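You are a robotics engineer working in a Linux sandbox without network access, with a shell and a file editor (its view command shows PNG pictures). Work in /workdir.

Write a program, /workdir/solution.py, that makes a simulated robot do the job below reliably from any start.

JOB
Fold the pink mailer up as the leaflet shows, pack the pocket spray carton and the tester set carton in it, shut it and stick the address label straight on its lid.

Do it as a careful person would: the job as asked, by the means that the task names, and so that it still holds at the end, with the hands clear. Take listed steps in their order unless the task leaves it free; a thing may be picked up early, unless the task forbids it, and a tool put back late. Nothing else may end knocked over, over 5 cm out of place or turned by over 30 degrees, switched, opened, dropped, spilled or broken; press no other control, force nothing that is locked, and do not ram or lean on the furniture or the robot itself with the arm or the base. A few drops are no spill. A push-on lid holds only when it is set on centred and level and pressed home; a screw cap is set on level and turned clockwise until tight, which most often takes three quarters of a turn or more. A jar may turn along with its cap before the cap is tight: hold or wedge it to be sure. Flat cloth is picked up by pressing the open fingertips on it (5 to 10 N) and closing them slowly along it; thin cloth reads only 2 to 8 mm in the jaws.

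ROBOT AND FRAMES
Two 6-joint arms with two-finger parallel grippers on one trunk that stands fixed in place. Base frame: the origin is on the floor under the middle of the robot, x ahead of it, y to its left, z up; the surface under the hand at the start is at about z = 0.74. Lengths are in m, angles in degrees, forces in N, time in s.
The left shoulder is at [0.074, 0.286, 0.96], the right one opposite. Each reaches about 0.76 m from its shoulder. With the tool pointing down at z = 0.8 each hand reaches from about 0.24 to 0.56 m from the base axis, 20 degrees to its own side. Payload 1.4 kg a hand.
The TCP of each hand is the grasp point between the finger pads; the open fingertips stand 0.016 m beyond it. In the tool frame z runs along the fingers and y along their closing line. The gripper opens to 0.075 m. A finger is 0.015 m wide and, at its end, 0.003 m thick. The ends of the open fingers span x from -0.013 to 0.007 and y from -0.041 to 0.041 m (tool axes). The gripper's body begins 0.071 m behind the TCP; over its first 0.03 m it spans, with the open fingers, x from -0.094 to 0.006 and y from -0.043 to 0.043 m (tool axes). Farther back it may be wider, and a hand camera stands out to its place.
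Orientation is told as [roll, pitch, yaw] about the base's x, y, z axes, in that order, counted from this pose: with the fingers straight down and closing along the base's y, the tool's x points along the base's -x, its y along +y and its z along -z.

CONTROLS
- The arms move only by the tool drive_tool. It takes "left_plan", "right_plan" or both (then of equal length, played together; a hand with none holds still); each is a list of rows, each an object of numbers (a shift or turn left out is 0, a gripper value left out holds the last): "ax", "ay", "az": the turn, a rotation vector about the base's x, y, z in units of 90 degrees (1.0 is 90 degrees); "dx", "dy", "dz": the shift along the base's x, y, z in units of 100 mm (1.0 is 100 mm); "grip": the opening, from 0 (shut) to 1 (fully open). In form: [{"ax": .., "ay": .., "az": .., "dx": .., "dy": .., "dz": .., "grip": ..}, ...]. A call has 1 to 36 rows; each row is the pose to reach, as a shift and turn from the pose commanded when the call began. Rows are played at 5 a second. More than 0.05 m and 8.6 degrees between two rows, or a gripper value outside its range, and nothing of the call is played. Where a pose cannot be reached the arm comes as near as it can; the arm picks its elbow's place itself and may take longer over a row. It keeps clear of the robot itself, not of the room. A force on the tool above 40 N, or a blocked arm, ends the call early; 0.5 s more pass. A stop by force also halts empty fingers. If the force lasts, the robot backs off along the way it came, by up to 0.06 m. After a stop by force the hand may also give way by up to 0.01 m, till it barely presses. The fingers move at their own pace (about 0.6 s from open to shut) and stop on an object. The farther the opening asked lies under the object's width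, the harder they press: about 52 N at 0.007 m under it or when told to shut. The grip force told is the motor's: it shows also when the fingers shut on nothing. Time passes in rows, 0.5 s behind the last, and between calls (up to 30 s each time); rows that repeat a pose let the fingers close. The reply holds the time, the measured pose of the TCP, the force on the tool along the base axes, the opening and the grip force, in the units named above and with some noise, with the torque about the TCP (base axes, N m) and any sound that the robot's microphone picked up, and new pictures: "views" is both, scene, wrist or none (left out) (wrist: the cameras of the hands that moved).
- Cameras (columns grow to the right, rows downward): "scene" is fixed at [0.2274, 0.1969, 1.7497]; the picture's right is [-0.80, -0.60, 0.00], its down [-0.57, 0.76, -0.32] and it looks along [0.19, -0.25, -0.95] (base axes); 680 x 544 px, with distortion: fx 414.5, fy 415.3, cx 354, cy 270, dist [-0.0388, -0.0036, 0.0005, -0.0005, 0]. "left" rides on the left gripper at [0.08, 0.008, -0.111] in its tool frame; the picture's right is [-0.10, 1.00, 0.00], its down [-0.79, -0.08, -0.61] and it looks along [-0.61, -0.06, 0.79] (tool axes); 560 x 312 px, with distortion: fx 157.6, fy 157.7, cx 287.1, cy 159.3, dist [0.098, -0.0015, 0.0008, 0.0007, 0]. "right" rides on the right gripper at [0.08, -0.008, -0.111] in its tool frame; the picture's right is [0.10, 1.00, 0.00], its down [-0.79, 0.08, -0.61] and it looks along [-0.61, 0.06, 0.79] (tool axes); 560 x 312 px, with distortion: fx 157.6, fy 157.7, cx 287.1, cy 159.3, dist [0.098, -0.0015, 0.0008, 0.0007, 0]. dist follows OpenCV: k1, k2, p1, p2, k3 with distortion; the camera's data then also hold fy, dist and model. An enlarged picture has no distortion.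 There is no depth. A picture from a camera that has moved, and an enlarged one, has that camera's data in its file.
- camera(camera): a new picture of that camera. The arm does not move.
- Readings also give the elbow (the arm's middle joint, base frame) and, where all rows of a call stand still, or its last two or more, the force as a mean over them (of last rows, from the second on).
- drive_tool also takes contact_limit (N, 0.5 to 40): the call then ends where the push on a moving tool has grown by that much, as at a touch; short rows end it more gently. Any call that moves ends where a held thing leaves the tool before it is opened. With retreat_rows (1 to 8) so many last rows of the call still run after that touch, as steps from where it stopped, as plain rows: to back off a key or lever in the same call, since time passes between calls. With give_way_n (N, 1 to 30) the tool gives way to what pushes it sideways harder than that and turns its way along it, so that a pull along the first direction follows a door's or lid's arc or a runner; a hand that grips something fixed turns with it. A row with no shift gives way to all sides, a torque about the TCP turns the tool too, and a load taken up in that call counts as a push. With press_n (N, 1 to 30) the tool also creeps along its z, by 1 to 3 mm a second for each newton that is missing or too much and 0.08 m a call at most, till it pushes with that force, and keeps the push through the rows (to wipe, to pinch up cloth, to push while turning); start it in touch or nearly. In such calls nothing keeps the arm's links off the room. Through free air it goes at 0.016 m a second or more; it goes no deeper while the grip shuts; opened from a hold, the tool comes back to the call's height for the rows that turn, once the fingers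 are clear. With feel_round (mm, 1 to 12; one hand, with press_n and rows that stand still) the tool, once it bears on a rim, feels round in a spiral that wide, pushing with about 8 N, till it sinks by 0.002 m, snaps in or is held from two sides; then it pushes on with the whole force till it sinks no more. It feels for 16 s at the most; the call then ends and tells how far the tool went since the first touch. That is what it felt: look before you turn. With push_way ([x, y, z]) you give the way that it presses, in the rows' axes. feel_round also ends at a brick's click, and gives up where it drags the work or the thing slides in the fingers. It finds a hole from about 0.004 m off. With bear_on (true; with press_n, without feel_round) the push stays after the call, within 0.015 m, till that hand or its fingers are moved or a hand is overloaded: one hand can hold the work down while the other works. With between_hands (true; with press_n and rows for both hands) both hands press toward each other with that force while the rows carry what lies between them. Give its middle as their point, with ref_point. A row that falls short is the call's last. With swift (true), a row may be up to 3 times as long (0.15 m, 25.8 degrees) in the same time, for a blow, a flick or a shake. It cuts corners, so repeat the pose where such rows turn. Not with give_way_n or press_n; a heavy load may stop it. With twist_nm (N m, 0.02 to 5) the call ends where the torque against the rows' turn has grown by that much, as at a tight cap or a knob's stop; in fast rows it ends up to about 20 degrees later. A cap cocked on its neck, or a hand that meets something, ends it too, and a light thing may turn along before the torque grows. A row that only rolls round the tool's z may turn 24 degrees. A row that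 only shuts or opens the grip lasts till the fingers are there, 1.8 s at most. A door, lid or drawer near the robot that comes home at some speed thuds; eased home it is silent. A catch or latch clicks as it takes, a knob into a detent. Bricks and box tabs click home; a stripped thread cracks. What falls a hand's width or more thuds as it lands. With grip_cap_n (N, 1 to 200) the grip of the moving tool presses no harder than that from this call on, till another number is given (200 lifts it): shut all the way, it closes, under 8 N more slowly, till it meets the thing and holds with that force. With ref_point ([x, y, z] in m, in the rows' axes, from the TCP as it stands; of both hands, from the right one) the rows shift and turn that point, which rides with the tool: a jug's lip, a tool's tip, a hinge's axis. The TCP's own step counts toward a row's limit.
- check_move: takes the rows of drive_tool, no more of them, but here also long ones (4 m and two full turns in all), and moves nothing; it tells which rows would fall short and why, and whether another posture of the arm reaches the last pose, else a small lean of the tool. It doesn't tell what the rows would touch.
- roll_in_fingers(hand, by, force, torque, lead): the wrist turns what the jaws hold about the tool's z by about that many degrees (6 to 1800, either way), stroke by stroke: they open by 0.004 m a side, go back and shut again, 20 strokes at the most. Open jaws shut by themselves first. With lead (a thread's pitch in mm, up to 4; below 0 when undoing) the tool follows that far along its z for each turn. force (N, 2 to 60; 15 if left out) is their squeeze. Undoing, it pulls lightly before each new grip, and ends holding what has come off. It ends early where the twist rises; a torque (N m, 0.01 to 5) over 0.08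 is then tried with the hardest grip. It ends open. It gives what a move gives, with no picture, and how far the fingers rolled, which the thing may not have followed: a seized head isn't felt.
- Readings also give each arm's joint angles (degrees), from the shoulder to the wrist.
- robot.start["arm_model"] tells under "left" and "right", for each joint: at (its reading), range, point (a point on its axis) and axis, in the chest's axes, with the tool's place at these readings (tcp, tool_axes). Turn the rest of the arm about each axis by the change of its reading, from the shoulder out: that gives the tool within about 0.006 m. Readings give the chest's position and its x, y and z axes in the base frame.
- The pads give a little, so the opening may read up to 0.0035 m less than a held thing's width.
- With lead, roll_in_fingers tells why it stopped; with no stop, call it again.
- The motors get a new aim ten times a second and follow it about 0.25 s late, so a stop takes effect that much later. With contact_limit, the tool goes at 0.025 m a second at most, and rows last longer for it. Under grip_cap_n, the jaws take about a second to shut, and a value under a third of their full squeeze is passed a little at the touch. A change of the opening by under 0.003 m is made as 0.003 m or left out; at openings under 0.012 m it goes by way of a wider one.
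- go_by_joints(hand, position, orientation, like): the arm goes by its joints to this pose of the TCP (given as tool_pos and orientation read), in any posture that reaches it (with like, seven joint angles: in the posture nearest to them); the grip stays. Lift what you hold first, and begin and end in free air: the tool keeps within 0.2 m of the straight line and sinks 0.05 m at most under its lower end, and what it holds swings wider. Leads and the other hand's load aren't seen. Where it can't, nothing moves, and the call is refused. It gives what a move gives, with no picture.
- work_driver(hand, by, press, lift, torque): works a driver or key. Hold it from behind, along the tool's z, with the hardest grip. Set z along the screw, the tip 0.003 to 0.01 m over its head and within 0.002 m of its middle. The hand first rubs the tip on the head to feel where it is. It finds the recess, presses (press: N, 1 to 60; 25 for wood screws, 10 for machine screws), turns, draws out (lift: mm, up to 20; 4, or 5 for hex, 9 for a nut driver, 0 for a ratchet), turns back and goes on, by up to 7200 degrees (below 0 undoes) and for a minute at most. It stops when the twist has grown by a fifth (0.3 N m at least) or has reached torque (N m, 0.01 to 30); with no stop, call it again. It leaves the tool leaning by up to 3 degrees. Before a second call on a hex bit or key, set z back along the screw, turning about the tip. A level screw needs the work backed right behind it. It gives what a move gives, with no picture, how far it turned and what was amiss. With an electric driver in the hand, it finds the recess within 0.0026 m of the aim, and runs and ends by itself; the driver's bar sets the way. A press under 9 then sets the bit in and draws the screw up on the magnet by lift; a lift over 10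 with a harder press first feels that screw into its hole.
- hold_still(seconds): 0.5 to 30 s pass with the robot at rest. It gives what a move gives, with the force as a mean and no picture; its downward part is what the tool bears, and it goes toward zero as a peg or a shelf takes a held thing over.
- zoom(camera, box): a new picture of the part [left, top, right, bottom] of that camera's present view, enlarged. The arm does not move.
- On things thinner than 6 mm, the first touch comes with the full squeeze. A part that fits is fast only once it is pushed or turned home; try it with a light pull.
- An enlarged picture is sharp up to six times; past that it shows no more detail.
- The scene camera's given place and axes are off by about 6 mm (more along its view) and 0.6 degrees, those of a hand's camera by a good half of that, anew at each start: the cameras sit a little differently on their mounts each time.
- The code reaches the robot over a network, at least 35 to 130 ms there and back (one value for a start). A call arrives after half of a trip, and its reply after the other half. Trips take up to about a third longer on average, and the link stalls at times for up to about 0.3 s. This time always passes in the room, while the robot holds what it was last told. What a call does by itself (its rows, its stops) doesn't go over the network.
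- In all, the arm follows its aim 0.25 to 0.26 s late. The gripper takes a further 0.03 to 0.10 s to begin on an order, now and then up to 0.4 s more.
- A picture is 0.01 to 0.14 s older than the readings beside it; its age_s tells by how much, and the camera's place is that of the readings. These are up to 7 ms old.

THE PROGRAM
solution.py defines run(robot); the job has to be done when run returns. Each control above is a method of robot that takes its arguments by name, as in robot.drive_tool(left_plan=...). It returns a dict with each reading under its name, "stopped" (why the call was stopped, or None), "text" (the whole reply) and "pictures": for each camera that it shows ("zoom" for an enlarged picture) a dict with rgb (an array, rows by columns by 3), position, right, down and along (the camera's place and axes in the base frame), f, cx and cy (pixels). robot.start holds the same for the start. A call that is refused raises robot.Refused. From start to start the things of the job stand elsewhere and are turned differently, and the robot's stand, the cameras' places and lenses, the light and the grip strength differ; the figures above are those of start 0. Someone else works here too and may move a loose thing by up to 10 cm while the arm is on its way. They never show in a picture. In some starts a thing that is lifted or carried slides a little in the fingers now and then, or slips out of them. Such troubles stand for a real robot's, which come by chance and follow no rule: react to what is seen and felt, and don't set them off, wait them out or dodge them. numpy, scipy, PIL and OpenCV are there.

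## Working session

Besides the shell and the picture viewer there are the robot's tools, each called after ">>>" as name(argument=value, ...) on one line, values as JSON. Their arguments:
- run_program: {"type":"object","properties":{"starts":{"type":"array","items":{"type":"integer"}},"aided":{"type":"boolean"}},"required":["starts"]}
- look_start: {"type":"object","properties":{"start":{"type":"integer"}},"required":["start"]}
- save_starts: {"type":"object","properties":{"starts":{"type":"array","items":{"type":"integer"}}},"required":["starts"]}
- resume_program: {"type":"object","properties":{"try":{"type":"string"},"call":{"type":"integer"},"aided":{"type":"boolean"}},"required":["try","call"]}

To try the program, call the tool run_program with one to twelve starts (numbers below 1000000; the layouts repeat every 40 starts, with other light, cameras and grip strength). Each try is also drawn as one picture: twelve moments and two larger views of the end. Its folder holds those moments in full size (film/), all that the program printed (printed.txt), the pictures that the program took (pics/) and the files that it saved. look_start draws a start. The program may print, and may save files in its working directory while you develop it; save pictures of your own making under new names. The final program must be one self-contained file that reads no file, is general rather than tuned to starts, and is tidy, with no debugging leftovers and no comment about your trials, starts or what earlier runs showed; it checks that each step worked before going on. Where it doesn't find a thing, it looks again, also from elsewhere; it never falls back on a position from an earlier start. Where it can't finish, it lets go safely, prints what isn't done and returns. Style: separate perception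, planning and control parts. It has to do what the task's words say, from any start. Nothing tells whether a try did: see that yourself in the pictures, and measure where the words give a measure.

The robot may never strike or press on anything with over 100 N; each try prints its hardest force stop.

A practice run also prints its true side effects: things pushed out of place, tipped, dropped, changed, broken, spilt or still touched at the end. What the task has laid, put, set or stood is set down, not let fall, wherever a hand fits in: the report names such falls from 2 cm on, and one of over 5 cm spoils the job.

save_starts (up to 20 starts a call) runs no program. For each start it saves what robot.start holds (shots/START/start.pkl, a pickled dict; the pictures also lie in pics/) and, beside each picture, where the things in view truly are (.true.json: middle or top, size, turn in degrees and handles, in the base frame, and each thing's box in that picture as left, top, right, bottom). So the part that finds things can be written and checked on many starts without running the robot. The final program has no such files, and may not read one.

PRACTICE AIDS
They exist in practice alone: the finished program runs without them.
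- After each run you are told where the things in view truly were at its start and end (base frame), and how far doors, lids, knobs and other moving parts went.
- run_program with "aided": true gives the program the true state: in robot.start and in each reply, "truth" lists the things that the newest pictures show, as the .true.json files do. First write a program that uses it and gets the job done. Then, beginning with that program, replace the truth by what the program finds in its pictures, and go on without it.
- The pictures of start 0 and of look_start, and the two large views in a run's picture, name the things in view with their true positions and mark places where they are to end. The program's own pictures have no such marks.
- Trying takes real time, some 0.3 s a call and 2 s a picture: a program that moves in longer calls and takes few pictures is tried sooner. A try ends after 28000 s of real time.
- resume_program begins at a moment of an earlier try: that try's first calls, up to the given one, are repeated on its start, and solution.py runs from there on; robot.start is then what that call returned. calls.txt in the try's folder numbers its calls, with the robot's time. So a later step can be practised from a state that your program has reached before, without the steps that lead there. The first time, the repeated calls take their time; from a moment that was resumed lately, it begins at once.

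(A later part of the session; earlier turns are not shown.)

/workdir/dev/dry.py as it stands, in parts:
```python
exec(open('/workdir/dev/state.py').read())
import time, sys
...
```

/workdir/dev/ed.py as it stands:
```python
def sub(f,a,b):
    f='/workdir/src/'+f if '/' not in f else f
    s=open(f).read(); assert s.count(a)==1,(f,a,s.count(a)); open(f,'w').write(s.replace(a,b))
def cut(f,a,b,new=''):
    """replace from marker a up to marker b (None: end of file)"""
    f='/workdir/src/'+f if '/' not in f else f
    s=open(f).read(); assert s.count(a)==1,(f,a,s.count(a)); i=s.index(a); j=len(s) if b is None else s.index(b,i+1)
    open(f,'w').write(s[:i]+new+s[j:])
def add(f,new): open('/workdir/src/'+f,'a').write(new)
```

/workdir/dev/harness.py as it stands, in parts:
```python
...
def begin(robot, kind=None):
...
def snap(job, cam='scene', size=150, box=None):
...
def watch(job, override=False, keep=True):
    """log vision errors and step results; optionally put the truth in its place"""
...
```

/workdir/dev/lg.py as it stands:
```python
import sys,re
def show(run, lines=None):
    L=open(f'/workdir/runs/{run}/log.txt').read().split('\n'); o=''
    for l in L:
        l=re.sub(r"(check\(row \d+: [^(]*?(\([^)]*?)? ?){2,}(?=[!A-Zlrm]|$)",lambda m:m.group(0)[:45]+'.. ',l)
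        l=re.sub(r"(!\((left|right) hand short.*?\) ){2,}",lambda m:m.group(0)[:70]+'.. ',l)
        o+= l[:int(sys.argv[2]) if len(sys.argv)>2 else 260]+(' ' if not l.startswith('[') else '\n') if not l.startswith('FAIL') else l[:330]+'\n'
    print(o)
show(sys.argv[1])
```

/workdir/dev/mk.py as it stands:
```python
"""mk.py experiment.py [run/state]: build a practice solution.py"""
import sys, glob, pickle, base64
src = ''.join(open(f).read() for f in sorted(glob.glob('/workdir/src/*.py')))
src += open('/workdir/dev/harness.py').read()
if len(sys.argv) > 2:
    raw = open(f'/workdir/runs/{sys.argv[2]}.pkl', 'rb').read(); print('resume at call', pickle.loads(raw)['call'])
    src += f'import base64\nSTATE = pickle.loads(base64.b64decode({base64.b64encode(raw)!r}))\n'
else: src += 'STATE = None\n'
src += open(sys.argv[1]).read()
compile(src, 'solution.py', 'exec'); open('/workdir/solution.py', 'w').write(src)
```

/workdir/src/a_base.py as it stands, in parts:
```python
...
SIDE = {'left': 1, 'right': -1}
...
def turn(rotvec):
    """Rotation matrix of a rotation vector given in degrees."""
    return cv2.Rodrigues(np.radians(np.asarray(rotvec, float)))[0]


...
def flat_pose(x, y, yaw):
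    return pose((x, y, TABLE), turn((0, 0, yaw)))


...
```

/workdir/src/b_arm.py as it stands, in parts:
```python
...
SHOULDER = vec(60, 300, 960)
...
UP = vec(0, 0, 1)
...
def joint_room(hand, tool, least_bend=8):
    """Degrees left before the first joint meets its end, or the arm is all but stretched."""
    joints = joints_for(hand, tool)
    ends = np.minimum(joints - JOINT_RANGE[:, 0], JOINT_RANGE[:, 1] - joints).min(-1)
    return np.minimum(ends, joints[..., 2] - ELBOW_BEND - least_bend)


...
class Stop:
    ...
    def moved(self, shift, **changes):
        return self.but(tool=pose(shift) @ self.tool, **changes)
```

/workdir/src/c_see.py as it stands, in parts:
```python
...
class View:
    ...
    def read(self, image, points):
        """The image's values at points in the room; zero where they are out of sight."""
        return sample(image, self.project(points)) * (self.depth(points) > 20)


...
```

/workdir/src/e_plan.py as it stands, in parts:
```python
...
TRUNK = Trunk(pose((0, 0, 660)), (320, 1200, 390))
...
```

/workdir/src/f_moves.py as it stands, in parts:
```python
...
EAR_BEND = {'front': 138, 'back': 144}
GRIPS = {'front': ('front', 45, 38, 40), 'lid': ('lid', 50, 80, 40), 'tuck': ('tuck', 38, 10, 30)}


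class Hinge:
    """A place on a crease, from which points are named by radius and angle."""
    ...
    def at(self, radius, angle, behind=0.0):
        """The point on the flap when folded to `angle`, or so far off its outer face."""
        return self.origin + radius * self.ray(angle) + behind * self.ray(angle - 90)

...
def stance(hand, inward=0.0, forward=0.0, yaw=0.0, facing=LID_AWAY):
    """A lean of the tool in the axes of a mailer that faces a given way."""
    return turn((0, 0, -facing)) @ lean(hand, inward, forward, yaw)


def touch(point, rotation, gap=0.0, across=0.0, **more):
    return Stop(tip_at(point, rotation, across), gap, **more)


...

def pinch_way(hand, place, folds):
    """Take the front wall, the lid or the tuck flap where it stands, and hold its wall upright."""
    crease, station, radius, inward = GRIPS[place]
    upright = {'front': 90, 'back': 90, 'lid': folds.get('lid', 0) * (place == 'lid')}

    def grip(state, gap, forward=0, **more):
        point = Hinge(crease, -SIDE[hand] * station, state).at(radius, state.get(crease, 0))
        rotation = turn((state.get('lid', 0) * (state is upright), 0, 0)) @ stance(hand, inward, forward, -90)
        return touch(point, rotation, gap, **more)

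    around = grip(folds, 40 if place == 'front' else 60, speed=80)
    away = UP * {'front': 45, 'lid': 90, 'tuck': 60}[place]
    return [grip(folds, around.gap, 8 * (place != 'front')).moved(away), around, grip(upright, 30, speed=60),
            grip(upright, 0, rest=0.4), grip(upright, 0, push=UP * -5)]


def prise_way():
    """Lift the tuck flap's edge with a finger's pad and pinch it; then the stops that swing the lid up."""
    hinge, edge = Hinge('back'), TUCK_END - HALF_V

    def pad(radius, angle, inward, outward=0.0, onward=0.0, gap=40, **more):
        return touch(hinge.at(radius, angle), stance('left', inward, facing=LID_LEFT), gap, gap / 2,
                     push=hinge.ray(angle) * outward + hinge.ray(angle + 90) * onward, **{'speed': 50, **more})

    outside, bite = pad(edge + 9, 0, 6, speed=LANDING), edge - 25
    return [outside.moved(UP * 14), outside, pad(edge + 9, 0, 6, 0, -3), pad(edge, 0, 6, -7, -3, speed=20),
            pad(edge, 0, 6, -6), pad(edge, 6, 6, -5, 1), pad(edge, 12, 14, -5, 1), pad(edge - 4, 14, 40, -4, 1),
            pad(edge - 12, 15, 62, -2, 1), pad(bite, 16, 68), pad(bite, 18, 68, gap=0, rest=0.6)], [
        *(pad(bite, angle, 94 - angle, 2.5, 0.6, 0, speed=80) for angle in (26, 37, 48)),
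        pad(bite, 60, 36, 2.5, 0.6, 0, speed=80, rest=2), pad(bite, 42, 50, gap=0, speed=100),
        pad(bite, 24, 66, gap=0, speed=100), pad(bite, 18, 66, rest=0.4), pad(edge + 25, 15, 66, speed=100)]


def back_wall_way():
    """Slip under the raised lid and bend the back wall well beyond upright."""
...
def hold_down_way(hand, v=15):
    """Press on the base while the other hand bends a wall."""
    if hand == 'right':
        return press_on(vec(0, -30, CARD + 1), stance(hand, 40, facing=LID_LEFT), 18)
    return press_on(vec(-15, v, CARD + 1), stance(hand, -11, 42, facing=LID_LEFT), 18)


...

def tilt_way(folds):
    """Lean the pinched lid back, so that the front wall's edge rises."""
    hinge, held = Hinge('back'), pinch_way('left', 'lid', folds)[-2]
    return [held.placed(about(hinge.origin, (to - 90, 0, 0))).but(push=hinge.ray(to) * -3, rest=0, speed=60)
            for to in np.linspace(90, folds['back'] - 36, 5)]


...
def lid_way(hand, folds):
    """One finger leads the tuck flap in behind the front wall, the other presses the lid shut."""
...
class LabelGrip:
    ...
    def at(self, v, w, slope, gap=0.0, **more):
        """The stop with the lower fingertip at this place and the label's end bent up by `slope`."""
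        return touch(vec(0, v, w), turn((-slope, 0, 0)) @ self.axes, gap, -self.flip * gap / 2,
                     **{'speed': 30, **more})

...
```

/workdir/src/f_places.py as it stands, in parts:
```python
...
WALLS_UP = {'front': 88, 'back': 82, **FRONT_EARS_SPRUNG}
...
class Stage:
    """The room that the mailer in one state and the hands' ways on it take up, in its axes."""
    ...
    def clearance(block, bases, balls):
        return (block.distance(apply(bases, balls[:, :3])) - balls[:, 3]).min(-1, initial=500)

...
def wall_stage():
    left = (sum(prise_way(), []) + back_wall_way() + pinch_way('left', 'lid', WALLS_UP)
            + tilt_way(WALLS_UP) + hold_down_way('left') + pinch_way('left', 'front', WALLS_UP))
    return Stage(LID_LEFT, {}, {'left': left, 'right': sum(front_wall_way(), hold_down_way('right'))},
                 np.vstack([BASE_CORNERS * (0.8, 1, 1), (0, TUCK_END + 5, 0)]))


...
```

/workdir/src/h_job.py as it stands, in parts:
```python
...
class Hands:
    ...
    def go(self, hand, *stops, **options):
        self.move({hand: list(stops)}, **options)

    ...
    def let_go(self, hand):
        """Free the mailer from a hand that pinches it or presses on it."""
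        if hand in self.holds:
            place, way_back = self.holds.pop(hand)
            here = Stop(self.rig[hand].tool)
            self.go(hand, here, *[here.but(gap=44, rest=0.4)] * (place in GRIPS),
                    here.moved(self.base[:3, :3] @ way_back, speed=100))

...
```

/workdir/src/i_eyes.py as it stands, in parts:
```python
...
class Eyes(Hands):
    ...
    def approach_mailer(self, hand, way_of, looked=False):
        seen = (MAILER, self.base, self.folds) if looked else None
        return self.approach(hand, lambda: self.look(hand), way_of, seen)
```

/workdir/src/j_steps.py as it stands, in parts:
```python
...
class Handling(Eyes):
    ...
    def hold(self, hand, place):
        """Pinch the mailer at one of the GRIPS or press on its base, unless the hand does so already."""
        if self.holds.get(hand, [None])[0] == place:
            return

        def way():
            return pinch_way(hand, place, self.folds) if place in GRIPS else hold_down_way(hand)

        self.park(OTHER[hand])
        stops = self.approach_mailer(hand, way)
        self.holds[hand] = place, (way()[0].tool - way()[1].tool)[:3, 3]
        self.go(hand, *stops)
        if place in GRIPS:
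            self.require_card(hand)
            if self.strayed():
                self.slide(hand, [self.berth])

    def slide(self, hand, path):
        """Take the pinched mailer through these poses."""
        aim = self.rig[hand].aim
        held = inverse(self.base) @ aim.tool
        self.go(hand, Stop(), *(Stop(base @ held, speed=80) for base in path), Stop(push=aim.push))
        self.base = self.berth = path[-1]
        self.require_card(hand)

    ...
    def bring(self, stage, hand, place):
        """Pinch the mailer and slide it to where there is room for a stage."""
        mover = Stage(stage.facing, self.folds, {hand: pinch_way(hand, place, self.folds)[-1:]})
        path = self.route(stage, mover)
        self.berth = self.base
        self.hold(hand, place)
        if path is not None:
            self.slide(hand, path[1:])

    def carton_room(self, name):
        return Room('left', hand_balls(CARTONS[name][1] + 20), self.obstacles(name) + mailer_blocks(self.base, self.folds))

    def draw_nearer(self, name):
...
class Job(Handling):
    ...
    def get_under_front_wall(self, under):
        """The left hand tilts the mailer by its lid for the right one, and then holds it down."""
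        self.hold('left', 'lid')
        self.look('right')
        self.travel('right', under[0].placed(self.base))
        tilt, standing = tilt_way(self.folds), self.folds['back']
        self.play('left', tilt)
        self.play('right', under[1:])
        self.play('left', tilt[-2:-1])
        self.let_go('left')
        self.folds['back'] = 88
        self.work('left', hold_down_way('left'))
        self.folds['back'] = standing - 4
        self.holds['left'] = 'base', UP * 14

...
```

>>> run_program(starts=[4,5,7,9], aided=true)

```text
start 4: the program ran to its end; ended at 461 s after 250 calls; force stops 0; side effects: none; picture: runs/111_start4/film.png
truly, at the start (base frame, m): pink mailer middle [0.289, 0.006, 0.741], turned -83.0 degrees; pocket spray carton middle [0.242, 0.289, 0.749], turned -132.0 degrees; pink mailer inside top [0.293, 0.006, 0.742], turned -83.0 degrees; tester set carton middle [0.52, 0.275, 0.748], turned 1.0 degrees; address label middle [0.23, -0.312, 0.815], turned -67.0 degrees; pink mailer right outer wall middle [0.303, -0.11, 0.741], turned to -0.0 degrees (shut 90.0, open 0.0); pink mailer right wall top middle [0.307, -0.142, 0.741], turned to -0.0 degrees (shut 90.0, open 0.0); pink mailer left inner wall middle [0.266, 0.184, 0.741], turned to 0.0 degrees (shut 90.0, open 0.0); pink mailer right inner wall middle [0.311, -0.173, 0.741], turned to -0.0 degrees (shut 90.0, open 0.0); pink mailer right back ear middle [0.38, -0.09, 0.741], turned to 0.0 degrees (shut 90.0, open 0.0); pink mailer left wall top middle [0.27, 0.153, 0.741], turned to -0.0 degrees (shut 90.0, open 0.0); pink mailer right front ear middle [0.224, -0.11, 0.741], turned to -0.0 degrees (shut 90.0, open 0.0); pink mailer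 left back ear middle [0.354, 0.121, 0.741], turned to 0.0 degrees (shut 90.0, open 0.0); pink mailer left outer wall middle [0.274, 0.121, 0.741], turned to -0.0 degrees (shut 90.0, open 0.0); pink mailer back wall middle [0.369, 0.016, 0.741], turned to -0.0 degrees (shut 90.0, open 0.0); pink mailer left lid wing middle [0.436, 0.124, 0.741], turned to 0.0 degrees (shut 90.0, open 0.0)
truly, at the end (base frame, m): pink mailer middle [0.367, 0.003, 0.741], turned -2.0 degrees; pocket spray carton middle [0.242, 0.289, 0.749], turned -132.0 degrees; pink mailer inside top [0.368, 0.007, 0.742], turned -2.0 degrees; tester set carton middle [0.52, 0.275, 0.748], turned 1.0 degrees; address label middle [0.23, -0.312, 0.815], turned -67.0 degrees; label feeder middle [0.27, -0.295, 0.777], turned -67.0 degrees; pink mailer tuck flap middle [0.371, 0.104, 0.919], turned to 0.3 degrees (shut 90.0, open 0.0); pink mailer left lid wing middle [0.271, 0.087, 0.846], turned to 0.4 degrees (shut 90.0, open 0.0); pink mailer lid middle [0.37, 0.084, 0.846], turned to 0.6 degrees (shut 90.0, open 0.0)
truly, parts that move: pink mailer right outer wall turns from 90 (shut) to 0 (open) degrees: -0 at the start, -0.2 to 1.5 on the way, 0.1 at the end; pink mailer right wall top turns from 90 (shut) to 0 (open) degrees: -0 at the start, -0 to 0.8 on the way, 0.1 at the end; pink mailer left inner wall turns from 90 (shut) to 0 (open) degrees: 0 at the start, 0 to 0.1 on the way, -0 at the end; pink mailer right inner wall turns from 90 (shut) to 0 (open) degrees: -0 at the start, -0.1 to -0 on the way, -0.1 at the end; pink mailer right back ear turns from 90 (shut) to 0 (open) degrees: 0 at the start, -7.7 to 0.7 on the way, -0.9 at the end; pink mailer left wall top turns from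 90 (shut) to 0 (open) degrees: -0 at the start, -0 to 0.1 on the way, -0 at the end; pink mailer right front ear turns from 90 (shut) to 0 (open) degrees: -0 at the start, -13.8 to 0.3 on the way, -0.7 at the end; pink mailer left back ear turns from 90 (shut) to 0 (open) degrees: 0 at the start, -7.7 to 0.4 on the way, -0.9 at the end
FAIL bring l front: a hand was stopped on its way l<2,-0,1> !(left hand short: row 8 (row 8: BOdy; sh) 
FAIL bring l front: a hand was stopped on its way CLEAR@186(a hand was stopped on its way) !(left hand short: row 5 (row 5: BOdy; sh) l<2,2,1> check(row 5: BO 0.014) check(row 7: BO 0.028) check(row 9: BO 0.013) check(row 9: BO 0.027) check(row 8: BO 0.005) check(row 10: the arm would meet the robot's b 0.028) !(left hand short: row 8 (row 8: BOdy; sh) 
FAIL bring l front: a hand was stopped on its way CLEAR@214(a hand was stopped on its way) l<1,1,1> check(row 5: BO 0.006) check(row 7: BO 0.011) check(row 9: BO 0.005) check(row 9: BO 0.012) check(row 10: the arm would meet the robot's b 0.013) !(left hand short: row 9 (row 9: BOdy; sh) 
GAVE UP in step 6: a hand was stopped on its way
END t=461 B74 be+-1 be--1 F85 fe+-1 fe--1 i+-0 i--0 L1 o+0 o-0 t+0 t--0 T0 sp(-135,281,-130)z9 te(143,277,3)z8 la(-126,-320,-65)z75

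start 5: the program ran to its end; ended at 1021 s after 485 calls; force stops 0; side effects: none; picture: runs/111_start5/film.png
truly, at the start (base frame, m): pink mailer middle [0.341, 0.105, 0.741], turned 132.0 degrees; pocket spray carton middle [0.327, 0.306, 0.749], turned 28.0 degrees; pink mailer inside top [0.338, 0.103, 0.742], turned 132.0 degrees; tester set carton middle [0.528, 0.297, 0.748], turned -125.0 degrees; address label middle [0.356, -0.237, 0.815], turned -92.0 degrees; pink mailer left lid wing middle [0.287, -0.075, 0.741], turned to 0.0 degrees (shut 90.0, open 0.0); pink mailer lid middle [0.221, -0.001, 0.741], turned to -0.0 degrees (shut 90.0, open 0.0); pink mailer right front ear middle [0.329, 0.237, 0.741], turned to -0.0 degrees (shut 90.0, open 0.0); pink mailer left back ear middle [0.353, -0.027, 0.741], turned to 0.0 degrees (shut 90.0, open 0.0); pink mailer back wall middle [0.28, 0.052, 0.741], turned to -0.0 degrees (shut 90.0, open 0.0); pink mailer tuck flap middle [0.165, -0.052, 0.741], turned to -0.0 degrees (shut 90.0, open 0.0); pink mailer right wall top middle [0.242, 0.216, 0.741], turned to -0.0 degrees (shut 90.0, open 0.0); pink mailer right inner wall middle [0.221, 0.239, 0.741], turned to -0.0 degrees (shut 90.0, open 0.0); pink mailer right outer wall middle [0.263, 0.192, 0.741], turned to -0.0 degrees (shut 90.0, open 0.0); pink mailer left outer wall middle [0.418, 0.018, 0.741], turned to -0.0 degrees (shut 90.0, open 0.0); pink mailer front wall middle [0.4, 0.159, 0.741], turned to 0.0 degrees (shut 90.0, open 0.0)
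truly, at the end (base frame, m): pink mailer middle [0.39, 0.012, 0.741], turned -91.0 degrees; address label middle [0.386, -0.004, 0.799], turned -91.0 degrees; label feeder middle [0.399, -0.238, 0.777], turned -92.0 degrees; pink mailer left wall top middle [0.39, 0.096, 0.8], turned to 83.4 degrees (shut 90.0, open 0.0); pink mailer left front ear middle [0.361, 0.096, 0.769], turned to 89.4 degrees (shut 90.0, open 0.0); pink mailer left outer wall middle [0.39, 0.099, 0.771], turned to 89.6 degrees (shut 90.0, open 0.0); pink mailer left inner wall middle [0.39, 0.093, 0.772], turned to 95.9 degrees (shut 90.0, open 0.0)
truly, parts that move: pink mailer left lid wing turns from 90 (shut) to 0 (open) degrees: 0 at the start, 0 to 172 on the way, 102 at the end; pink mailer lid turns from 90 (shut) to 0 (open) degrees: -0 at the start, -5 to 91.5 on the way, 91.5 at the end; pink mailer right front ear turns from 90 (shut) to 0 (open) degrees: -0 at the start, -11.9 to 142.1 on the way, 89.4 at the end; pink mailer left back ear turns from 90 (shut) to 0 (open) degrees: 0 at the start, -5.2 to 148.3 on the way, 89.5 at the end; pink mailer back wall turns from 90 (shut) to 0 (open) degrees: -0 at the start, -0.2 to 138.6 on the way, 91 at the end; pink mailer tuck flap turns from 90 (shut) to 0 (open) degrees: -0 at the start, -1.1 to 114.7 on the way, 88.1 at the end; pink mailer right wall top turns from 90 (shut) to 0 (open) degrees: -0 at the start, -0 to 89.2 on the way, 85.3 at the end; pink mailer right inner wall turns from 90 (shut) to 0 (open) degrees: -0 at the start, -0 to 101 on the way, 94 at the end
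END t=1020 i-96 t+85 t-83 sp(5,-1,0)z11 te(-1,-4,180)z29 la(16,-4,0)z59

start 7: the program ran to its end; ended at 963 s after 473 calls; force stops 0; side effects: none; picture: runs/111_start7/film.png
truly, at the start (base frame, m): pink mailer middle [0.374, 0.027, 0.741], turned -110.0 degrees; pocket spray carton middle [0.369, 0.295, 0.749], turned -34.0 degrees; pink mailer inside top [0.378, 0.025, 0.742], turned -110.0 degrees; tester set carton middle [0.517, 0.297, 0.748], turned -145.0 degrees; address label middle [0.433, -0.366, 0.815], turned -95.0 degrees; pink mailer left front ear middle [0.335, 0.153, 0.741], turned to -0.0 degrees (shut 90.0, open 0.0); pink mailer left wall top middle [0.424, 0.167, 0.741], turned to -0.0 degrees (shut 90.0, open 0.0); pink mailer left inner wall middle [0.434, 0.196, 0.741], turned to -0.0 degrees (shut 90.0, open 0.0); pink mailer left outer wall middle [0.413, 0.136, 0.741], turned to -0.0 degrees (shut 90.0, open 0.0); pink mailer right front ear middle [0.264, -0.047, 0.741], turned to -0.0 degrees (shut 90.0, open 0.0); pink mailer right wall top middle [0.324, -0.114, 0.741], turned to -0.0 degrees (shut 90.0, open 0.0); pink mailer right outer wall middle [0.335, -0.083, 0.741], turned to -0.0 degrees (shut 90.0, open 0.0); pink mailer right inner wall middle [0.314, -0.143, 0.741], turned to -0.0 degrees (shut 90.0, open 0.0); pink mailer front wall middle [0.298, 0.053, 0.741], turned to 0.0 degrees (shut 90.0, open 0.0); pink mailer left back ear middle [0.484, 0.101, 0.741], turned to 0.0 degrees (shut 90.0, open 0.0); pink mailer right back ear middle [0.413, -0.1, 0.741], turned to 0.0 degrees (shut 90.0, open 0.0)
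truly, at the end (base frame, m): pink mailer middle [0.409, 0.004, 0.741], turned -89.0 degrees; address label middle [0.404, -0.015, 0.799], turned -88.0 degrees; label feeder middle [0.476, -0.369, 0.777], turned -95.0 degrees; pink mailer left wall top middle [0.407, 0.089, 0.8], turned to 83.6 degrees (shut 90.0, open 0.0)
truly, parts that move: pink mailer left front ear turns from 90 (shut) to 0 (open) degrees: -0 at the start, -13.2 to 137.5 on the way, 89.4 at the end; pink mailer left wall top turns from 90 (shut) to 0 (open) degrees: -0 at the start, -0 to 86.2 on the way, 83.6 at the end; pink mailer left inner wall turns from 90 (shut) to 0 (open) degrees: -0 at the start, -0 to 111.2 on the way, 95.6 at the end; pink mailer left outer wall turns from 90 (shut) to 0 (open) degrees: -0 at the start, -0 to 90 on the way, 89.6 at the end; pink mailer right front ear turns from 90 (shut) to 0 (open) degrees: -0 at the start, -13.2 to 135.3 on the way, 89.4 at the end; pink mailer right wall top turns from 90 (shut) to 0 (open) degrees: -0 at the start, -0.5 to 86.5 on the way, 85.5 at the end; pink mailer right outer wall turns from 90 (shut) to 0 (open) degrees: -0 at the start, -0.1 to 89.9 on the way, 89.5 at the end; pink mailer right inner wall turns from 90 (shut) to 0 (open) degrees: -0 at the start, -0 to 110.5 on the way, 93.7 at the end
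END t=963 i-96 t+86 t-84 sp(-0,-4,1)z11 te(-1,-9,-178)z29 la(19,-5,1)z59

start 9: the program ran to its end; ended at 1085 s after 538 calls; force stops 0; side effects: none; picture: runs/111_start9/film.png
truly, at the start (base frame, m): pink mailer middle [0.474, -0.018, 0.741], turned 76.0 degrees; pocket spray carton middle [0.376, 0.257, 0.749], turned 57.0 degrees; pink mailer inside top [0.47, -0.017, 0.742], turned 76.0 degrees; tester set carton middle [0.226, 0.242, 0.748], turned 61.0 degrees; address label middle [0.275, -0.26, 0.815], turned -78.0 degrees; pink mailer left lid wing middle [0.294, -0.074, 0.741], turned to 0.0 degrees (shut 90.0, open 0.0); pink mailer left back ear middle [0.371, -0.102, 0.741], turned to 0.0 degrees (shut 90.0, open 0.0); label feeder middle [0.317, -0.251, 0.777], turned -78.0 degrees; pink mailer left wall top middle [0.437, -0.162, 0.741], turned to -0.0 degrees (shut 90.0, open 0.0); pink mailer left outer wall middle [0.445, -0.131, 0.741], turned to -0.0 degrees (shut 90.0, open 0.0); pink mailer lid middle [0.319, 0.021, 0.741], turned to -0.0 degrees (shut 90.0, open 0.0); pink mailer left inner wall middle [0.429, -0.193, 0.741], turned to -0.0 degrees (shut 90.0, open 0.0); pink mailer back wall middle [0.395, 0.002, 0.741], turned to -0.0 degrees (shut 90.0, open 0.0); pink mailer tuck flap middle [0.246, 0.04, 0.741], turned to -0.0 degrees (shut 90.0, open 0.0); pink mailer right lid wing middle [0.343, 0.117, 0.741], turned to 0.0 degrees (shut 90.0, open 0.0); pink mailer left front ear middle [0.523, -0.141, 0.741], turned to -0.0 degrees (shut 90.0, open 0.0)
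truly, at the end (base frame, m): pink mailer middle [0.387, 0.126, 0.792], turned -1.0 degrees; pocket spray carton middle [0.388, 0.155, 0.764], turned -1.0 degrees; tester set carton middle [0.381, 0.188, 0.753], turned -1.0 degrees; address label middle [0.275, -0.26, 0.815], turned -78.0 degrees; label feeder middle [0.317, -0.251, 0.777], turned -78.0 degrees
truly, parts that move: pink mailer left lid wing turns from 90 (shut) to 0 (open) degrees: 0 at the start, 0 to 164.7 on the way, 96.4 at the end; pink mailer left back ear turns from 90 (shut) to 0 (open) degrees: 0 at the start, -4 to 139.6 on the way, 89.4 at the end; pink mailer left wall top turns from 90 (shut) to 0 (open) degrees: -0 at the start, -0 to 83.3 on the way, 83.2 at the end; pink mailer left outer wall turns from 90 (shut) to 0 (open) degrees: -0 at the start, -0 to 89.9 on the way, 89.6 at the end; pink mailer lid turns from 90 (shut) to 0 (open) degrees: -0 at the start, -2.8 to 32.6 on the way, 7.1 at the end; pink mailer left inner wall turns from 90 (shut) to 0 (open) degrees: -0 at the start, -0 to 111.1 on the way, 96.1 at the end; pink mailer back wall turns from 90 (shut) to 0 (open) degrees: -0 at the start, -0.1 to 137.9 on the way, 89.5 at the end; pink mailer tuck flap turns from 90 (shut) to 0 (open) degrees: -0 at the start, -1.4 to 134.6 on the way, 58.2 at the end
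FAIL lock_side_wall r: a side wall does not lock r<3,-0,0 t+90/73 i+90/106> i+=99 t+=80
FAIL take_label: the mailer is not where it was LOST 
FAIL take_label: the mailer is not where it was CLEAR@498(the mailer is not where it was) LOST 
FAIL take_label: the mailer is not where it was CLEAR@513(the mailer is not where it was) LOST 
GAVE UP in step 21: the mailer is not where it was
END t=1084 i+95 i-96 L7 t+84 t-83 T58 sp(0,29,0)z24 te(-7,62,0)z13 la(-105,-388,-77)z75
```

```bash
cd /workdir && python dev/lg.py 111_start4 330 | head -12; echo; python dev/lg.py 111_start9 330 | tail -22
```

```text
calibrate  lay_out_blank(391,1,-3) la<-1,-9,0> sp<-1,0,1> te<0,0,0> la<-1,-9,0>  calibrate  [s3 100]
raise_back_wall r<-3,-2,-0> l<-3,-1,-0> m<-1,0,0 B82/81> B=81 [s4 130]
raise_front_wall l<2,-0,0> r<-3,-1,0 B79/89> m<-0,-1,1 F88/85> B=74 F=85 [s5 169]
FAIL bring l front: a hand was stopped on its way l<2,-0,1> !(left hand short: row 8 (row 8: BOdy; sh) 
FAIL bring l front: a hand was stopped on its way CLEAR@186(a hand was stopped on its way) !(left hand short: row 5 (row 5: BOdy; sh) l<2,2,1> check(row 5: BO 0... 
FAIL bring l front: a hand was stopped on its way CLEAR@214(a hand was stopped on its way) l<1,1,1> check(row 5: BO 0.006) check(row 7: .. BO 0.011) check(row 9: BO 0.005) check(row 9: .. BO 0.012) check(row 10: the arm would meet the robot's b 0.013) !(left hand short: row 9 (row 9: BOdy; sh) 
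GAVE UP in step 6: a hand was stopped on its way END t=461 B74 be+-1 be--1 F85 fe+-1 fe--1 i+-0 i--0 L1 o+0 o-0 t+0 t--0 T0 sp(-135,281,-130)z9 te(143,277,3)z8 la(-126,-320,-65)z75 {'name': 'address label', 'centre': [0.23, -0.312, 0.815], 'size': [0.06, 0.08, 0.0], 'yaw': -67.0, 'tilt': 0, 'foot_top_z': [0.815, 0.816]}  

raise_back_wall r<-1,-1,-0> l<-2,2,-0> m<0,-0,0 B78/80> B=80 [s4 137]
raise_front_wall l<1,-3,-0> r<-0,-1,-0> m<1,-1,0 F85/83> B=74 F=83 [s5 178]
bring l front(435,60,-90) l<1,-2,0> B=72 F=90 [s6 191]
fold_ears r r<0,-1,0 F82/90> m<0,-0,-0 fe+80/81 F82/90> l<-3,-2,0> r<0,-1,-0> m<1,-0,-0 be+85/89> m<-0,-1,-0 fe+85/81> B=87 be+=89 F=83 fe+=81 L=2 [s7 230]
roll_side_wall r r<0,-1,-0> m<1,0,-0 o+90/90 t+90/73 i+90/106> fe+=89 i+=106 o+=90 t+=73 [s8 251]
FAIL lock_side_wall r: a side wall does not lock r<3,-0,0 t+90/73 i+90/106> i+=99 t+=80
lock_side_wall r CLEAR@258(a side wall does not lock) l<-2,-3,0> r<2,0,-0> !(heard: click) F=88 i+=94 t+=85 [s9 284]
bring r front(413,70,-90) r<2,-1,0>  [s10 297]
fold_ears l l<-2,-4,-0> m<-2,-4,-0 fe-85/83> l<-2,-4,-0> m<-3,-4,-0 be-80/82> m<-3,-4,-0 fe-80/82> B=89 be-=82 F=90 fe-=82 [s11 325]
roll_side_wall l l<-3,-4,-0> !!STOP@336(stopped in row 29 (left hand): the held thing left the tool; the comma) !(heard: click) m<-6,-3,-0 fe-80/89 be-80/89 o-90/90> be-=89 fe-=89 i-=96 o-=90 t-=83 [s12 347]
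lock_side_wall l  [s13 349]
pack spray l<-4,-3,-0> sp<-4,5,-0> sp<0,0,0> L=-1 [s14 375]
pack tester l<-7,-3,-0> te<-1,1,-1> te<-1,3,0> MOVED l<-7,-3,-0> te<-1,1,-0>  [s15 415]
bring r tuck(360,-15,-82) r<2,-0,-0> L=2 [s16 426]
fold_wing l l<-1,-1,-0> m<-1,-1,-0 w-105/98> w-=98 [s17 440]
fold_wing r l<-1,-2,0 w-106/98> r<2,-2,-0> m<1,-1,-0 w+95/98> w+=98 [s18 465]
fold_tuck l m<-3,1,0 T45/44> T=44 [s19 471]
shut_lid l l<-1,-1,0> m<-8,-79,-80 L85/7 T90/58> L=7 T=58 [s20 488]
FAIL take_label: the mailer is not where it was LOST 
FAIL take_label: the mailer is not where it was CLEAR@498(the mailer is not where it was) LOST 
FAIL take_label: the mailer is not where it was CLEAR@513(the mailer is not where it was) LOST 
GAVE UP in step 21: the mailer is not where it was END t=1084 i+95 i-96 L7 t+84 t-83 T58 sp(0,29,0)z24 te(-7,62,0)z13 la(-105,-388,-77)z75 {'name': 'address label', 'centre': [0.275, -0.26, 0.815], 'size': [0.06, 0.08, 0.0], 'yaw': -78.0, 'tilt': 0, 'foot_top_z': [0.815, 0.816]}  
```

```bash
cd /workdir && sed -n 39,96p dev/harness.py; sed -n 471,490p runs/111_start9/calls.txt | cut -c1-150; ls runs/111_start9/pics | tail -22 | head -12
```

```text
def st(job, tag, *hands):
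    aided = LAST.get('truth') is not None
    if aided: [job.rig.robot.camera(camera=c) for c in (*hands[:1], 'scene')]
    base = np.eye(4) if job.base is None else job.base; inv = inverse(base); out = ''
    def I(v): return '[' + ' '.join(str(int(round(x))) for x in v) + ']'
    for h in hands:
        a = job.rig[h]; out += f' {h[0]}{I(apply(inv, a.tip))} lag{I(inv[:3,:3] @ a.lag)} F{I(inv[:3,:3] @ a.load)} g{a.gap:.0f}'
    if aided and 'pink mailer' in SEEN and job.base is not None:
        m = SEEN['pink mailer']; out += f' box{I(apply(inv, true_base()[:3, 3] + UP * (m["centre"][2] * 1000 - 741)))}y{wrap(yaw_of(true_base()) - yaw_of(base)):.0f}' + (f't{m["tilt"]}' if m['tilt'] else '')
    print(f'{tag}:{out} {angles()}')
def save(job, name):
    r = job.rig
    d = dict(arms={h: dict(sag=r[h].sag, offsets=r[h].offsets, mount=r[h].mount, command=r[h].command, aim=(r[h].aim.tool, r[h].aim.gap, r[h].aim.push)) for h in HANDS},
             known=KNOWN, seen=SEEN, scene_error=r.scene_error, scene_place=r.scene_place, call=r.robot.n + (STATE['call'] if STATE else 0),
             heard='click' * ('click' in r.heard), gains=r.gains, table=job.table and vars(job.table),
             job={k: v for k, v in job.__dict__.items() if k not in ('rig', 'survey', 'scene', 'table', 'overviews', 'label_grip') and not callable(v)})
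    if job.label_grip: g = job.label_grip; d['grip'] = (g.slope, g.askew, g.flip)
    pickle.dump(d, open(name + '.pkl', 'wb')); log(f"[{name} {d['call']}]")
def trace(job, *names):
    """print the state after these methods; ways of steps named in OPT['split'] stop by stop"""
    for name in names:
        def wrapped(*a, _f=getattr(job, name), _n=name, **k):
            hands = [h for h in a[:1] if isinstance(h, str) and h in HANDS]
            if _n == 'let_go' and a[0] not in job.holds: return
            try: return _f(*a, **k)
            finally: st(job, ' '.join([_n] + [x for x in a[1:] if isinstance(x, str)]), *hands)
        setattr(job, name, wrapped)
def slowly(job, hand, way, marks=None, tag=''):
    job.travel(hand, way[0].placed(job.base))
    for k, s in enumerate(way[1:], 1):
        job.play(hand, [s])
        if (marks is None and s.rest) or (marks and k in marks) or k == len(way) - 1: st(job, f'{tag}{k}', hand)
def begin(robot, kind=None):
    spy = Spy(robot)
    if STATE:
        spy.start = dict(spy.hold_still(seconds=0.5)); spy.start['pictures'] = {'scene': spy.camera(camera='scene')['pictures']['scene']}
    job = (kind or globals().get('Job', Eyes))(spy)
    if STATE:
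        for h in HANDS: job.rig[h].__dict__.update(STATE['arms'][h]); job.rig[h].aim = Stop(*job.rig[h].aim)
        job.rig.scene_error = STATE['scene_error']; job.rig.gains = STATE['gains']; job.rig.heard = STATE.get('heard', ''); job.__dict__.update(STATE['job']); job.overviews = []
        if 'grip' in STATE: job.label_grip = LabelGrip(*STATE['grip'])
        if STATE['table']: job.table = Table.__new__(Table); job.table.__dict__.update(STATE['table'])
        KNOWN.update(STATE.get('known', {})); SEEN.update(STATE.get('seen', {}))
        LAST['gauge'] = getattr(job, 'gauge', np.eye(4)); angles()
    job.scene = job.rig.placed('scene', spy.start['pictures']['scene'])
    return job
SNAPS = []
def snap(job, cam='scene', size=150, box=None):
    if cam == 'scene': v = job.rig.view('scene', job.scene.box_round(apply(job.base, [(a * size, b * size, c) for a in (-1, 1) for b in (-1, 1) for c in (0, 100)])))
    else: v = job.rig.view(cam, box)
    h = 270; SNAPS.append(cv2.resize(v.rgb, (v.rgb.shape[1] * h // v.rgb.shape[0], h), interpolation=cv2.INTER_AREA))
    rows, row = [], []
    for im in SNAPS:
        if sum(i.shape[1] for i in row) + im.shape[1] > 1100: rows.append(row); row = []
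        row.append(im)
    rows = [np.hstack(r) for r in rows + [row]]; w = max(r.shape[1] for r in rows)
    cv2.imwrite('snaps.png', np.vstack([np.pad(r, ((0, 0), (0, w - r.shape[1]), (0, 0))) for r in rows])[..., ::-1])
    return v
471 979.8 s camera
472 980.1 s check_move
473 982.3 s drive_tool
474 982.4 s camera
475 983.1 s camera
476 983.4 s check_move
477 990.3 s drive_tool
478 990.4 s camera
479 999.2 s drive_tool
480 1007.0 s drive_tool
481 1011.9 s drive_tool
482 1012.7 s drive_tool
483 1013.0 s check_move
484 1017.4 s drive_tool
485 1017.5 s camera
486 1018.5 s camera
487 1018.9 s check_move
488 1023.8 s drive_tool
489 1024.1 s check_move
490 1027.4 s drive_tool
544_right.json
544_right.png
545_scene.json
545_scene.png
546_zoom.json
546_zoom.png
555_right.json
555_right.png
558_scene.json
558_scene.png
561_right.json
561_right.png
```

```bash
cd /workdir && cat > /tmp/e.py <<'EOF'
exec(open('/workdir/dev/ed.py').read())
sub('f_moves.py', """GRIPS = {'front': ('front', 45, 38, 40), 'lid': ('lid', 50, 80, 40), 'tuck': ('tuck', 38, 10, 30)}
""", """GRIPS = {'front': ('front', 45, 38, 40), 'lid': ('lid', 50, 80, 40), 'tuck': ('tuck', 38, 10, 30),
         'turning': ('front', 45, 38, 15), 'tilting': ('lid', 50, 80, 25)}
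""")
sub('f_moves.py', "folds.get('lid', 0) * (place == 'lid')}", "folds.get('lid', 0) * (crease == 'lid')}")
sub('f_moves.py', "40 if place == 'front' else 60", "40 if crease == 'front' else 60")
sub('f_moves.py', "'tuck': 60}[place]", "'tuck': 60}[crease]")
sub('f_moves.py', "8 * (place != 'front')", "8 * (crease != 'front')")
sub('f_moves.py', "pinch_way('left', 'lid', folds)[-2]", "pinch_way('left', 'tilting', folds)[-2]")
EOF
python /tmp/e.py; cat > /tmp/t.py <<'EOF'
exec(open('/workdir/dev/state.py').read())
def rep(name, way, facing=0):
    st=Stage(facing, {}, {'left': way}); o=name
    for x,y in ((345,0),(375,0),(420,-60),(495,-75),(435,45),(405,-150)):
        b=flat_pose(x,y,facing)[None]
        o+=f'  {st.clearance(TRUNK,b,st.hands)[0]:.0f}/{joint_room("left", b[:,None]@st.tools["left"],24).min():.0f}'
    print(o)
for inw in (0,10,20,30,40):
    GRIPS['turning']=('front',45,38,inw); GRIPS['tilting']=('lid',50,80,inw)
    rep(f'turn{inw}',pinch_way('left','turning',WALLS_UP)); rep(f'   tilt{inw}',pinch_way('left','tilting',WALLS_UP)+tilt_way(WALLS_UP))
rep('hold',hold_down_way('left')); rep('prise',sum(prise_way(),[])); rep('back',back_wall_way())
EOF
python /tmp/t.py
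cat > dev/x2.py <<'EOF'
def run(robot):
    job = begin(robot); watch(job); OPT['stop'] = True
    hand = 'left'
    way = job.approach_mailer(hand, lambda: lid_way(hand, job.folds))
    st(job, 'start', hand); snap(job, size=110)
    for k, s in enumerate(way[:13], 1):
        job.go(hand, s, grip_cap_n=10); st(job, str(k), hand)
        if k in (2, 4, 6, 8, 10): snap(job, size=110)
EOF
python dev/mk.py dev/x2.py 111_start9/s19
```

```text
turn0  56/26  80/22  119/-24  190/-24  133/19  106/-24
   tilt0  72/1  91/-2  126/-24  193/-24  139/-5  114/-24
turn10  29/36  52/34  93/-14  165/-24  107/34  79/-24
   tilt10  52/9  67/8  101/-7  168/-24  114/9  89/-24
turn20  2/45  26/44  69/14  143/-24  83/46  54/-24
   tilt20  32/17  44/17  78/8  145/-24  90/21  65/-24
turn30  -24/53  6/54  51/29  126/-11  66/59  36/-24
   tilt30  15/11  22/17  56/20  126/5  70/32  43/-9
turn40  -34/52  -4/53  41/40  116/17  56/58  26/-15
   tilt40  -4/1  1/7  39/20  112/27  53/21  25/14
hold  -6/47  24/49  69/49  144/28  84/53  54/14
prise  77/15  107/12  152/20  227/13  167/-9  137/21
back  77/20  107/20  152/21  227/15  167/10  137/27
resume at call 471
```

```bash
cd /workdir && cat > /tmp/e.py <<'EOF'
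exec(open('/workdir/dev/ed.py').read())
sub('f_moves.py', """, 'tuck': ('tuck', 38, 10, 30),
         'turning': ('front', 45, 38, 15), 'tilting': ('lid', 50, 80, 25)}
""", """, 'tuck': ('tuck', 38, 10, 30)}
""")
sub('f_moves.py', "GRIPS = {'front': ('front', 45, 38, 40), 'lid': ('lid', 50, 80, 40), 'tuck': ('tuck', 38, 10, 30)}", "GRIPS = {'front': (45, 38, 40), 'lid': (50, 80, 40), 'tuck': (38, 10, 30)}")
cut('f_moves.py', "def pinch_way(", "def prise_way", '''def steepening(base):
    """While the lid points to the left, a pinch near the robot has to lean less, to keep off the trunk."""
    return np.interp(np.linalg.norm((base[:3, 3] - SHOULDER)[:2]), (410, 500), (25, 0)) * (base[0, 0] > 0.7)


def pinch_way(hand, place, folds, steeper=0.0):
    """Take the front wall, the lid or the tuck flap where it stands, and hold its wall upright."""
    station, radius, inward = GRIPS[place]
    upright = {'front': 90, 'back': 90, 'lid': folds.get('lid', 0) * (place == 'lid')}

    def grip(state, gap, forward=0, **more):
        point = Hinge(place, -SIDE[hand] * station, state).at(radius, state.get(place, 0))
        leaning = turn((state.get('lid', 0) * (state is upright), 0, 0))
        return touch(point, leaning @ stance(hand, inward - steeper, forward, -90), gap, **more)

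    around = grip(folds, 40 if place == 'front' else 60, speed=80)
    away = UP * {'front': 45, 'lid': 90, 'tuck': 60}[place]
    return [grip(folds, around.gap, 8 * (place != 'front')).moved(away), around, grip(upright, 30, speed=60),
            grip(upright, 0, rest=0.4), grip(upright, 0, push=UP * -5)]


''')
sub('f_moves.py', "def tilt_way(folds):", "def tilt_way(folds, steeper):")
sub('f_moves.py', "pinch_way('left', 'tilting', folds)[-2]", "pinch_way('left', 'lid', folds, steeper)[-2]")
sub('f_places.py', """    left = (sum(prise_way(), []) + back_wall_way() + pinch_way('left', 'lid', WALLS_UP)
            + tilt_way(WALLS_UP) + hold_down_way('left') + pinch_way('left', 'front', WALLS_UP))
""", """    left = sum(prise_way(), []) + back_wall_way() + hold_down_way('left')
""")
sub('j_steps.py', "            return pinch_way(hand, place, self.folds) if place in GRIPS else hold_down_way(hand)\n",
"""            if place in GRIPS:
                return pinch_way(hand, place, self.folds, steepening(self.base))
            return hold_down_way(hand)
""")
sub('j_steps.py', """        mover = Stage(stage.facing, self.folds, {hand: pinch_way(hand, place, self.folds)[-1:]})
""", """        steeper = steepening(self.base)
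        mover = Stage(stage.facing, self.folds, {hand: pinch_way(hand, place, self.folds, steeper)[-1:]})
""")
sub('j_steps.py', """            self.slide(hand, path[1:])

""", """            self.slide(hand, path[1:])
        if steeper > 4:
            self.let_go(hand)

""")
sub('j_steps.py', "tilt_way(self.folds), self.folds['back']", "tilt_way(self.folds, steepening(self.base)), self.folds['back']")
EOF
python /tmp/e.py; python dev/mk.py dev/x2.py 111_start9/s19
```

```text
resume at call 471
```

>>> resume_program(try="111_start9", call=471, aided=true)

```text
start 9: the program ran to its end; ended at 1014 s after 57 calls; force stops 0; side effects: order box flap is still touched; picture: runs/112_start9/film.png
truly, at the start (base frame, m): pink mailer middle [0.474, -0.018, 0.741], turned 76.0 degrees; pocket spray carton middle [0.376, 0.257, 0.749], turned 57.0 degrees; pink mailer inside top [0.47, -0.017, 0.742], turned 76.0 degrees; tester set carton middle [0.226, 0.242, 0.748], turned 61.0 degrees; address label middle [0.275, -0.26, 0.815], turned -78.0 degrees; pink mailer left lid wing middle [0.294, -0.074, 0.741], turned to 0.0 degrees (shut 90.0, open 0.0); pink mailer left back ear middle [0.371, -0.102, 0.741], turned to 0.0 degrees (shut 90.0, open 0.0); label feeder middle [0.317, -0.251, 0.777], turned -78.0 degrees; pink mailer left wall top middle [0.437, -0.162, 0.741], turned to -0.0 degrees (shut 90.0, open 0.0); pink mailer left outer wall middle [0.445, -0.131, 0.741], turned to -0.0 degrees (shut 90.0, open 0.0); pink mailer lid middle [0.319, 0.021, 0.741], turned to -0.0 degrees (shut 90.0, open 0.0); pink mailer left inner wall middle [0.429, -0.193, 0.741], turned to -0.0 degrees (shut 90.0, open 0.0); pink mailer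 back wall middle [0.395, 0.002, 0.741], turned to -0.0 degrees (shut 90.0, open 0.0); pink mailer tuck flap middle [0.246, 0.04, 0.741], turned to -0.0 degrees (shut 90.0, open 0.0); pink mailer right lid wing middle [0.343, 0.117, 0.741], turned to 0.0 degrees (shut 90.0, open 0.0); pink mailer left front ear middle [0.523, -0.141, 0.741], turned to -0.0 degrees (shut 90.0, open 0.0)
truly, at the end (base frame, m): pink mailer middle [0.318, -0.023, 0.742], turned -79.0 degrees; pocket spray carton middle [0.32, -0.022, 0.752], turned -80.0 degrees; pink mailer inside top [0.322, -0.022, 0.743], turned -79.0 degrees; tester set carton middle [0.314, -0.016, 0.77], turned -80.0 degrees; address label middle [0.275, -0.26, 0.815], turned -78.0 degrees; pink mailer lid middle [0.36, -0.015, 0.849], turned to 11.5 degrees (shut 90.0, open 0.0); pink mailer tuck flap middle [0.327, -0.021, 0.891], turned to 94.7 degrees (shut 90.0, open 0.0); pink mailer left lid wing middle [0.326, 0.055, 0.845], turned to 96.3 degrees (shut 90.0, open 0.0); pink mailer back wall middle [0.369, -0.013, 0.771], turned to 90.1 degrees (shut 90.0, open 0.0); pink mailer left wall top middle [0.304, 0.061, 0.801], turned to 83.2 degrees (shut 90.0, open 0.0); pink mailer front wall middle [0.268, -0.032, 0.772], turned to 89.7 degrees (shut 90.0, open 0.0); pink mailer left inner wall middle [0.304, 0.057, 0.773], turned to 96.1 degrees (shut 90.0, open 0.0); pink mailer left outer wall middle [0.303, 0.063, 0.772], turned to 89.6 degrees (shut 90.0, open 0.0); pink mailer right wall top middle [0.335, -0.105, 0.801], turned to 84.2 degrees (shut 90.0, open 0.0); pink mailer right inner wall middle [0.334, -0.102, 0.773], turned to 95.0 degrees (shut 90.0, open 0.0); pink mailer right back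 ear middle [0.363, -0.1, 0.769], turned to 89.4 degrees (shut 90.0, open 0.0)
truly, parts that move: pink mailer left lid wing turns from 90 (shut) to 0 (open) degrees: 0 at the start, 0 to 164.7 on the way, 96.3 at the end; pink mailer left back ear turns from 90 (shut) to 0 (open) degrees: 0 at the start, -4 to 139.6 on the way, 89.5 at the end; pink mailer left wall top turns from 90 (shut) to 0 (open) degrees: -0 at the start, -0 to 83.3 on the way, 83.2 at the end; pink mailer left outer wall turns from 90 (shut) to 0 (open) degrees: -0 at the start, -0 to 89.9 on the way, 89.6 at the end; pink mailer lid turns from 90 (shut) to 0 (open) degrees: -0 at the start, -2.8 to 22.5 on the way, 11.5 at the end; pink mailer left inner wall turns from 90 (shut) to 0 (open) degrees: -0 at the start, -0 to 111.1 on the way, 96.1 at the end; pink mailer back wall turns from 90 (shut) to 0 (open) degrees: -0 at the start, -0.1 to 137.9 on the way, 90.1 at the end; pink mailer tuck flap turns from 90 (shut) to 0 (open) degrees: -0 at the start, -1.4 to 142 on the way, 94.7 at the end
start: l[-6 62 222] lag[0 2 2] F[1 1 1] g72 box[1 1 0]y0 
1: l[-6 63 209] lag[0 0 0] F[0 0 0] g72 box[1 1 0]y0 
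2: l[-5 54 193] lag[-1 -3 1] F[-1 -1 0] g72 box[1 1 0]y0 L=4 T=48
3: l[-6 45 180] lag[-1 -1 3] F[-1 0 -1] g72 box[1 1 0]y0 L=7 T=63
4: l[-6 41 169] lag[-1 -4 2] F[0 0 -3] g72 box[1 1 0]y0 T=79
5: l[-6 36 157] lag[0 -6 0] F[-1 0 -3] g60 box[1 1 0]y0 L=9 T=96
6: l[-4 24 143] lag[-2 -7 3] F[-1 -1 -2] g45 box[1 1 0]y0 L=12 T=114
7: l[-2 15 126] lag[-3 -16 -3] F[-1 -2 -3] g36 box[1 1 0]y0 B=91 L=16 T=129
8: l[-2 12 110] lag[-4 -19 -6] F[-1 -2 -2] g39 box[1 1 0]y0 L=22 T=136
9: l[1 12 101] lag[-7 -24 -11] F[-1 -3 -2] g42 box[1 -5 0]y1 L=15 T=126
10: l[3 1 92] lag[-10 -18 -9] F[-4 -4 -1] g41 box[4 -18 0]y5 L=19 T=131
11: l[1 -21 82] lag[-8 -5 0] F[-5 -4 1] g34 box[4 -48 0]y8 L=22 T=142
12: l[1 -34 80] lag[-4 -2 -4] F[-1 -1 -3] g61 box[4 -53 0]y5 L=10 T=93
13: l[1 -34 79] lag[-4 -8 -12] F[-1 -1 -7] g68 box[4 -53 1]y5t1 L=11 T=95
```

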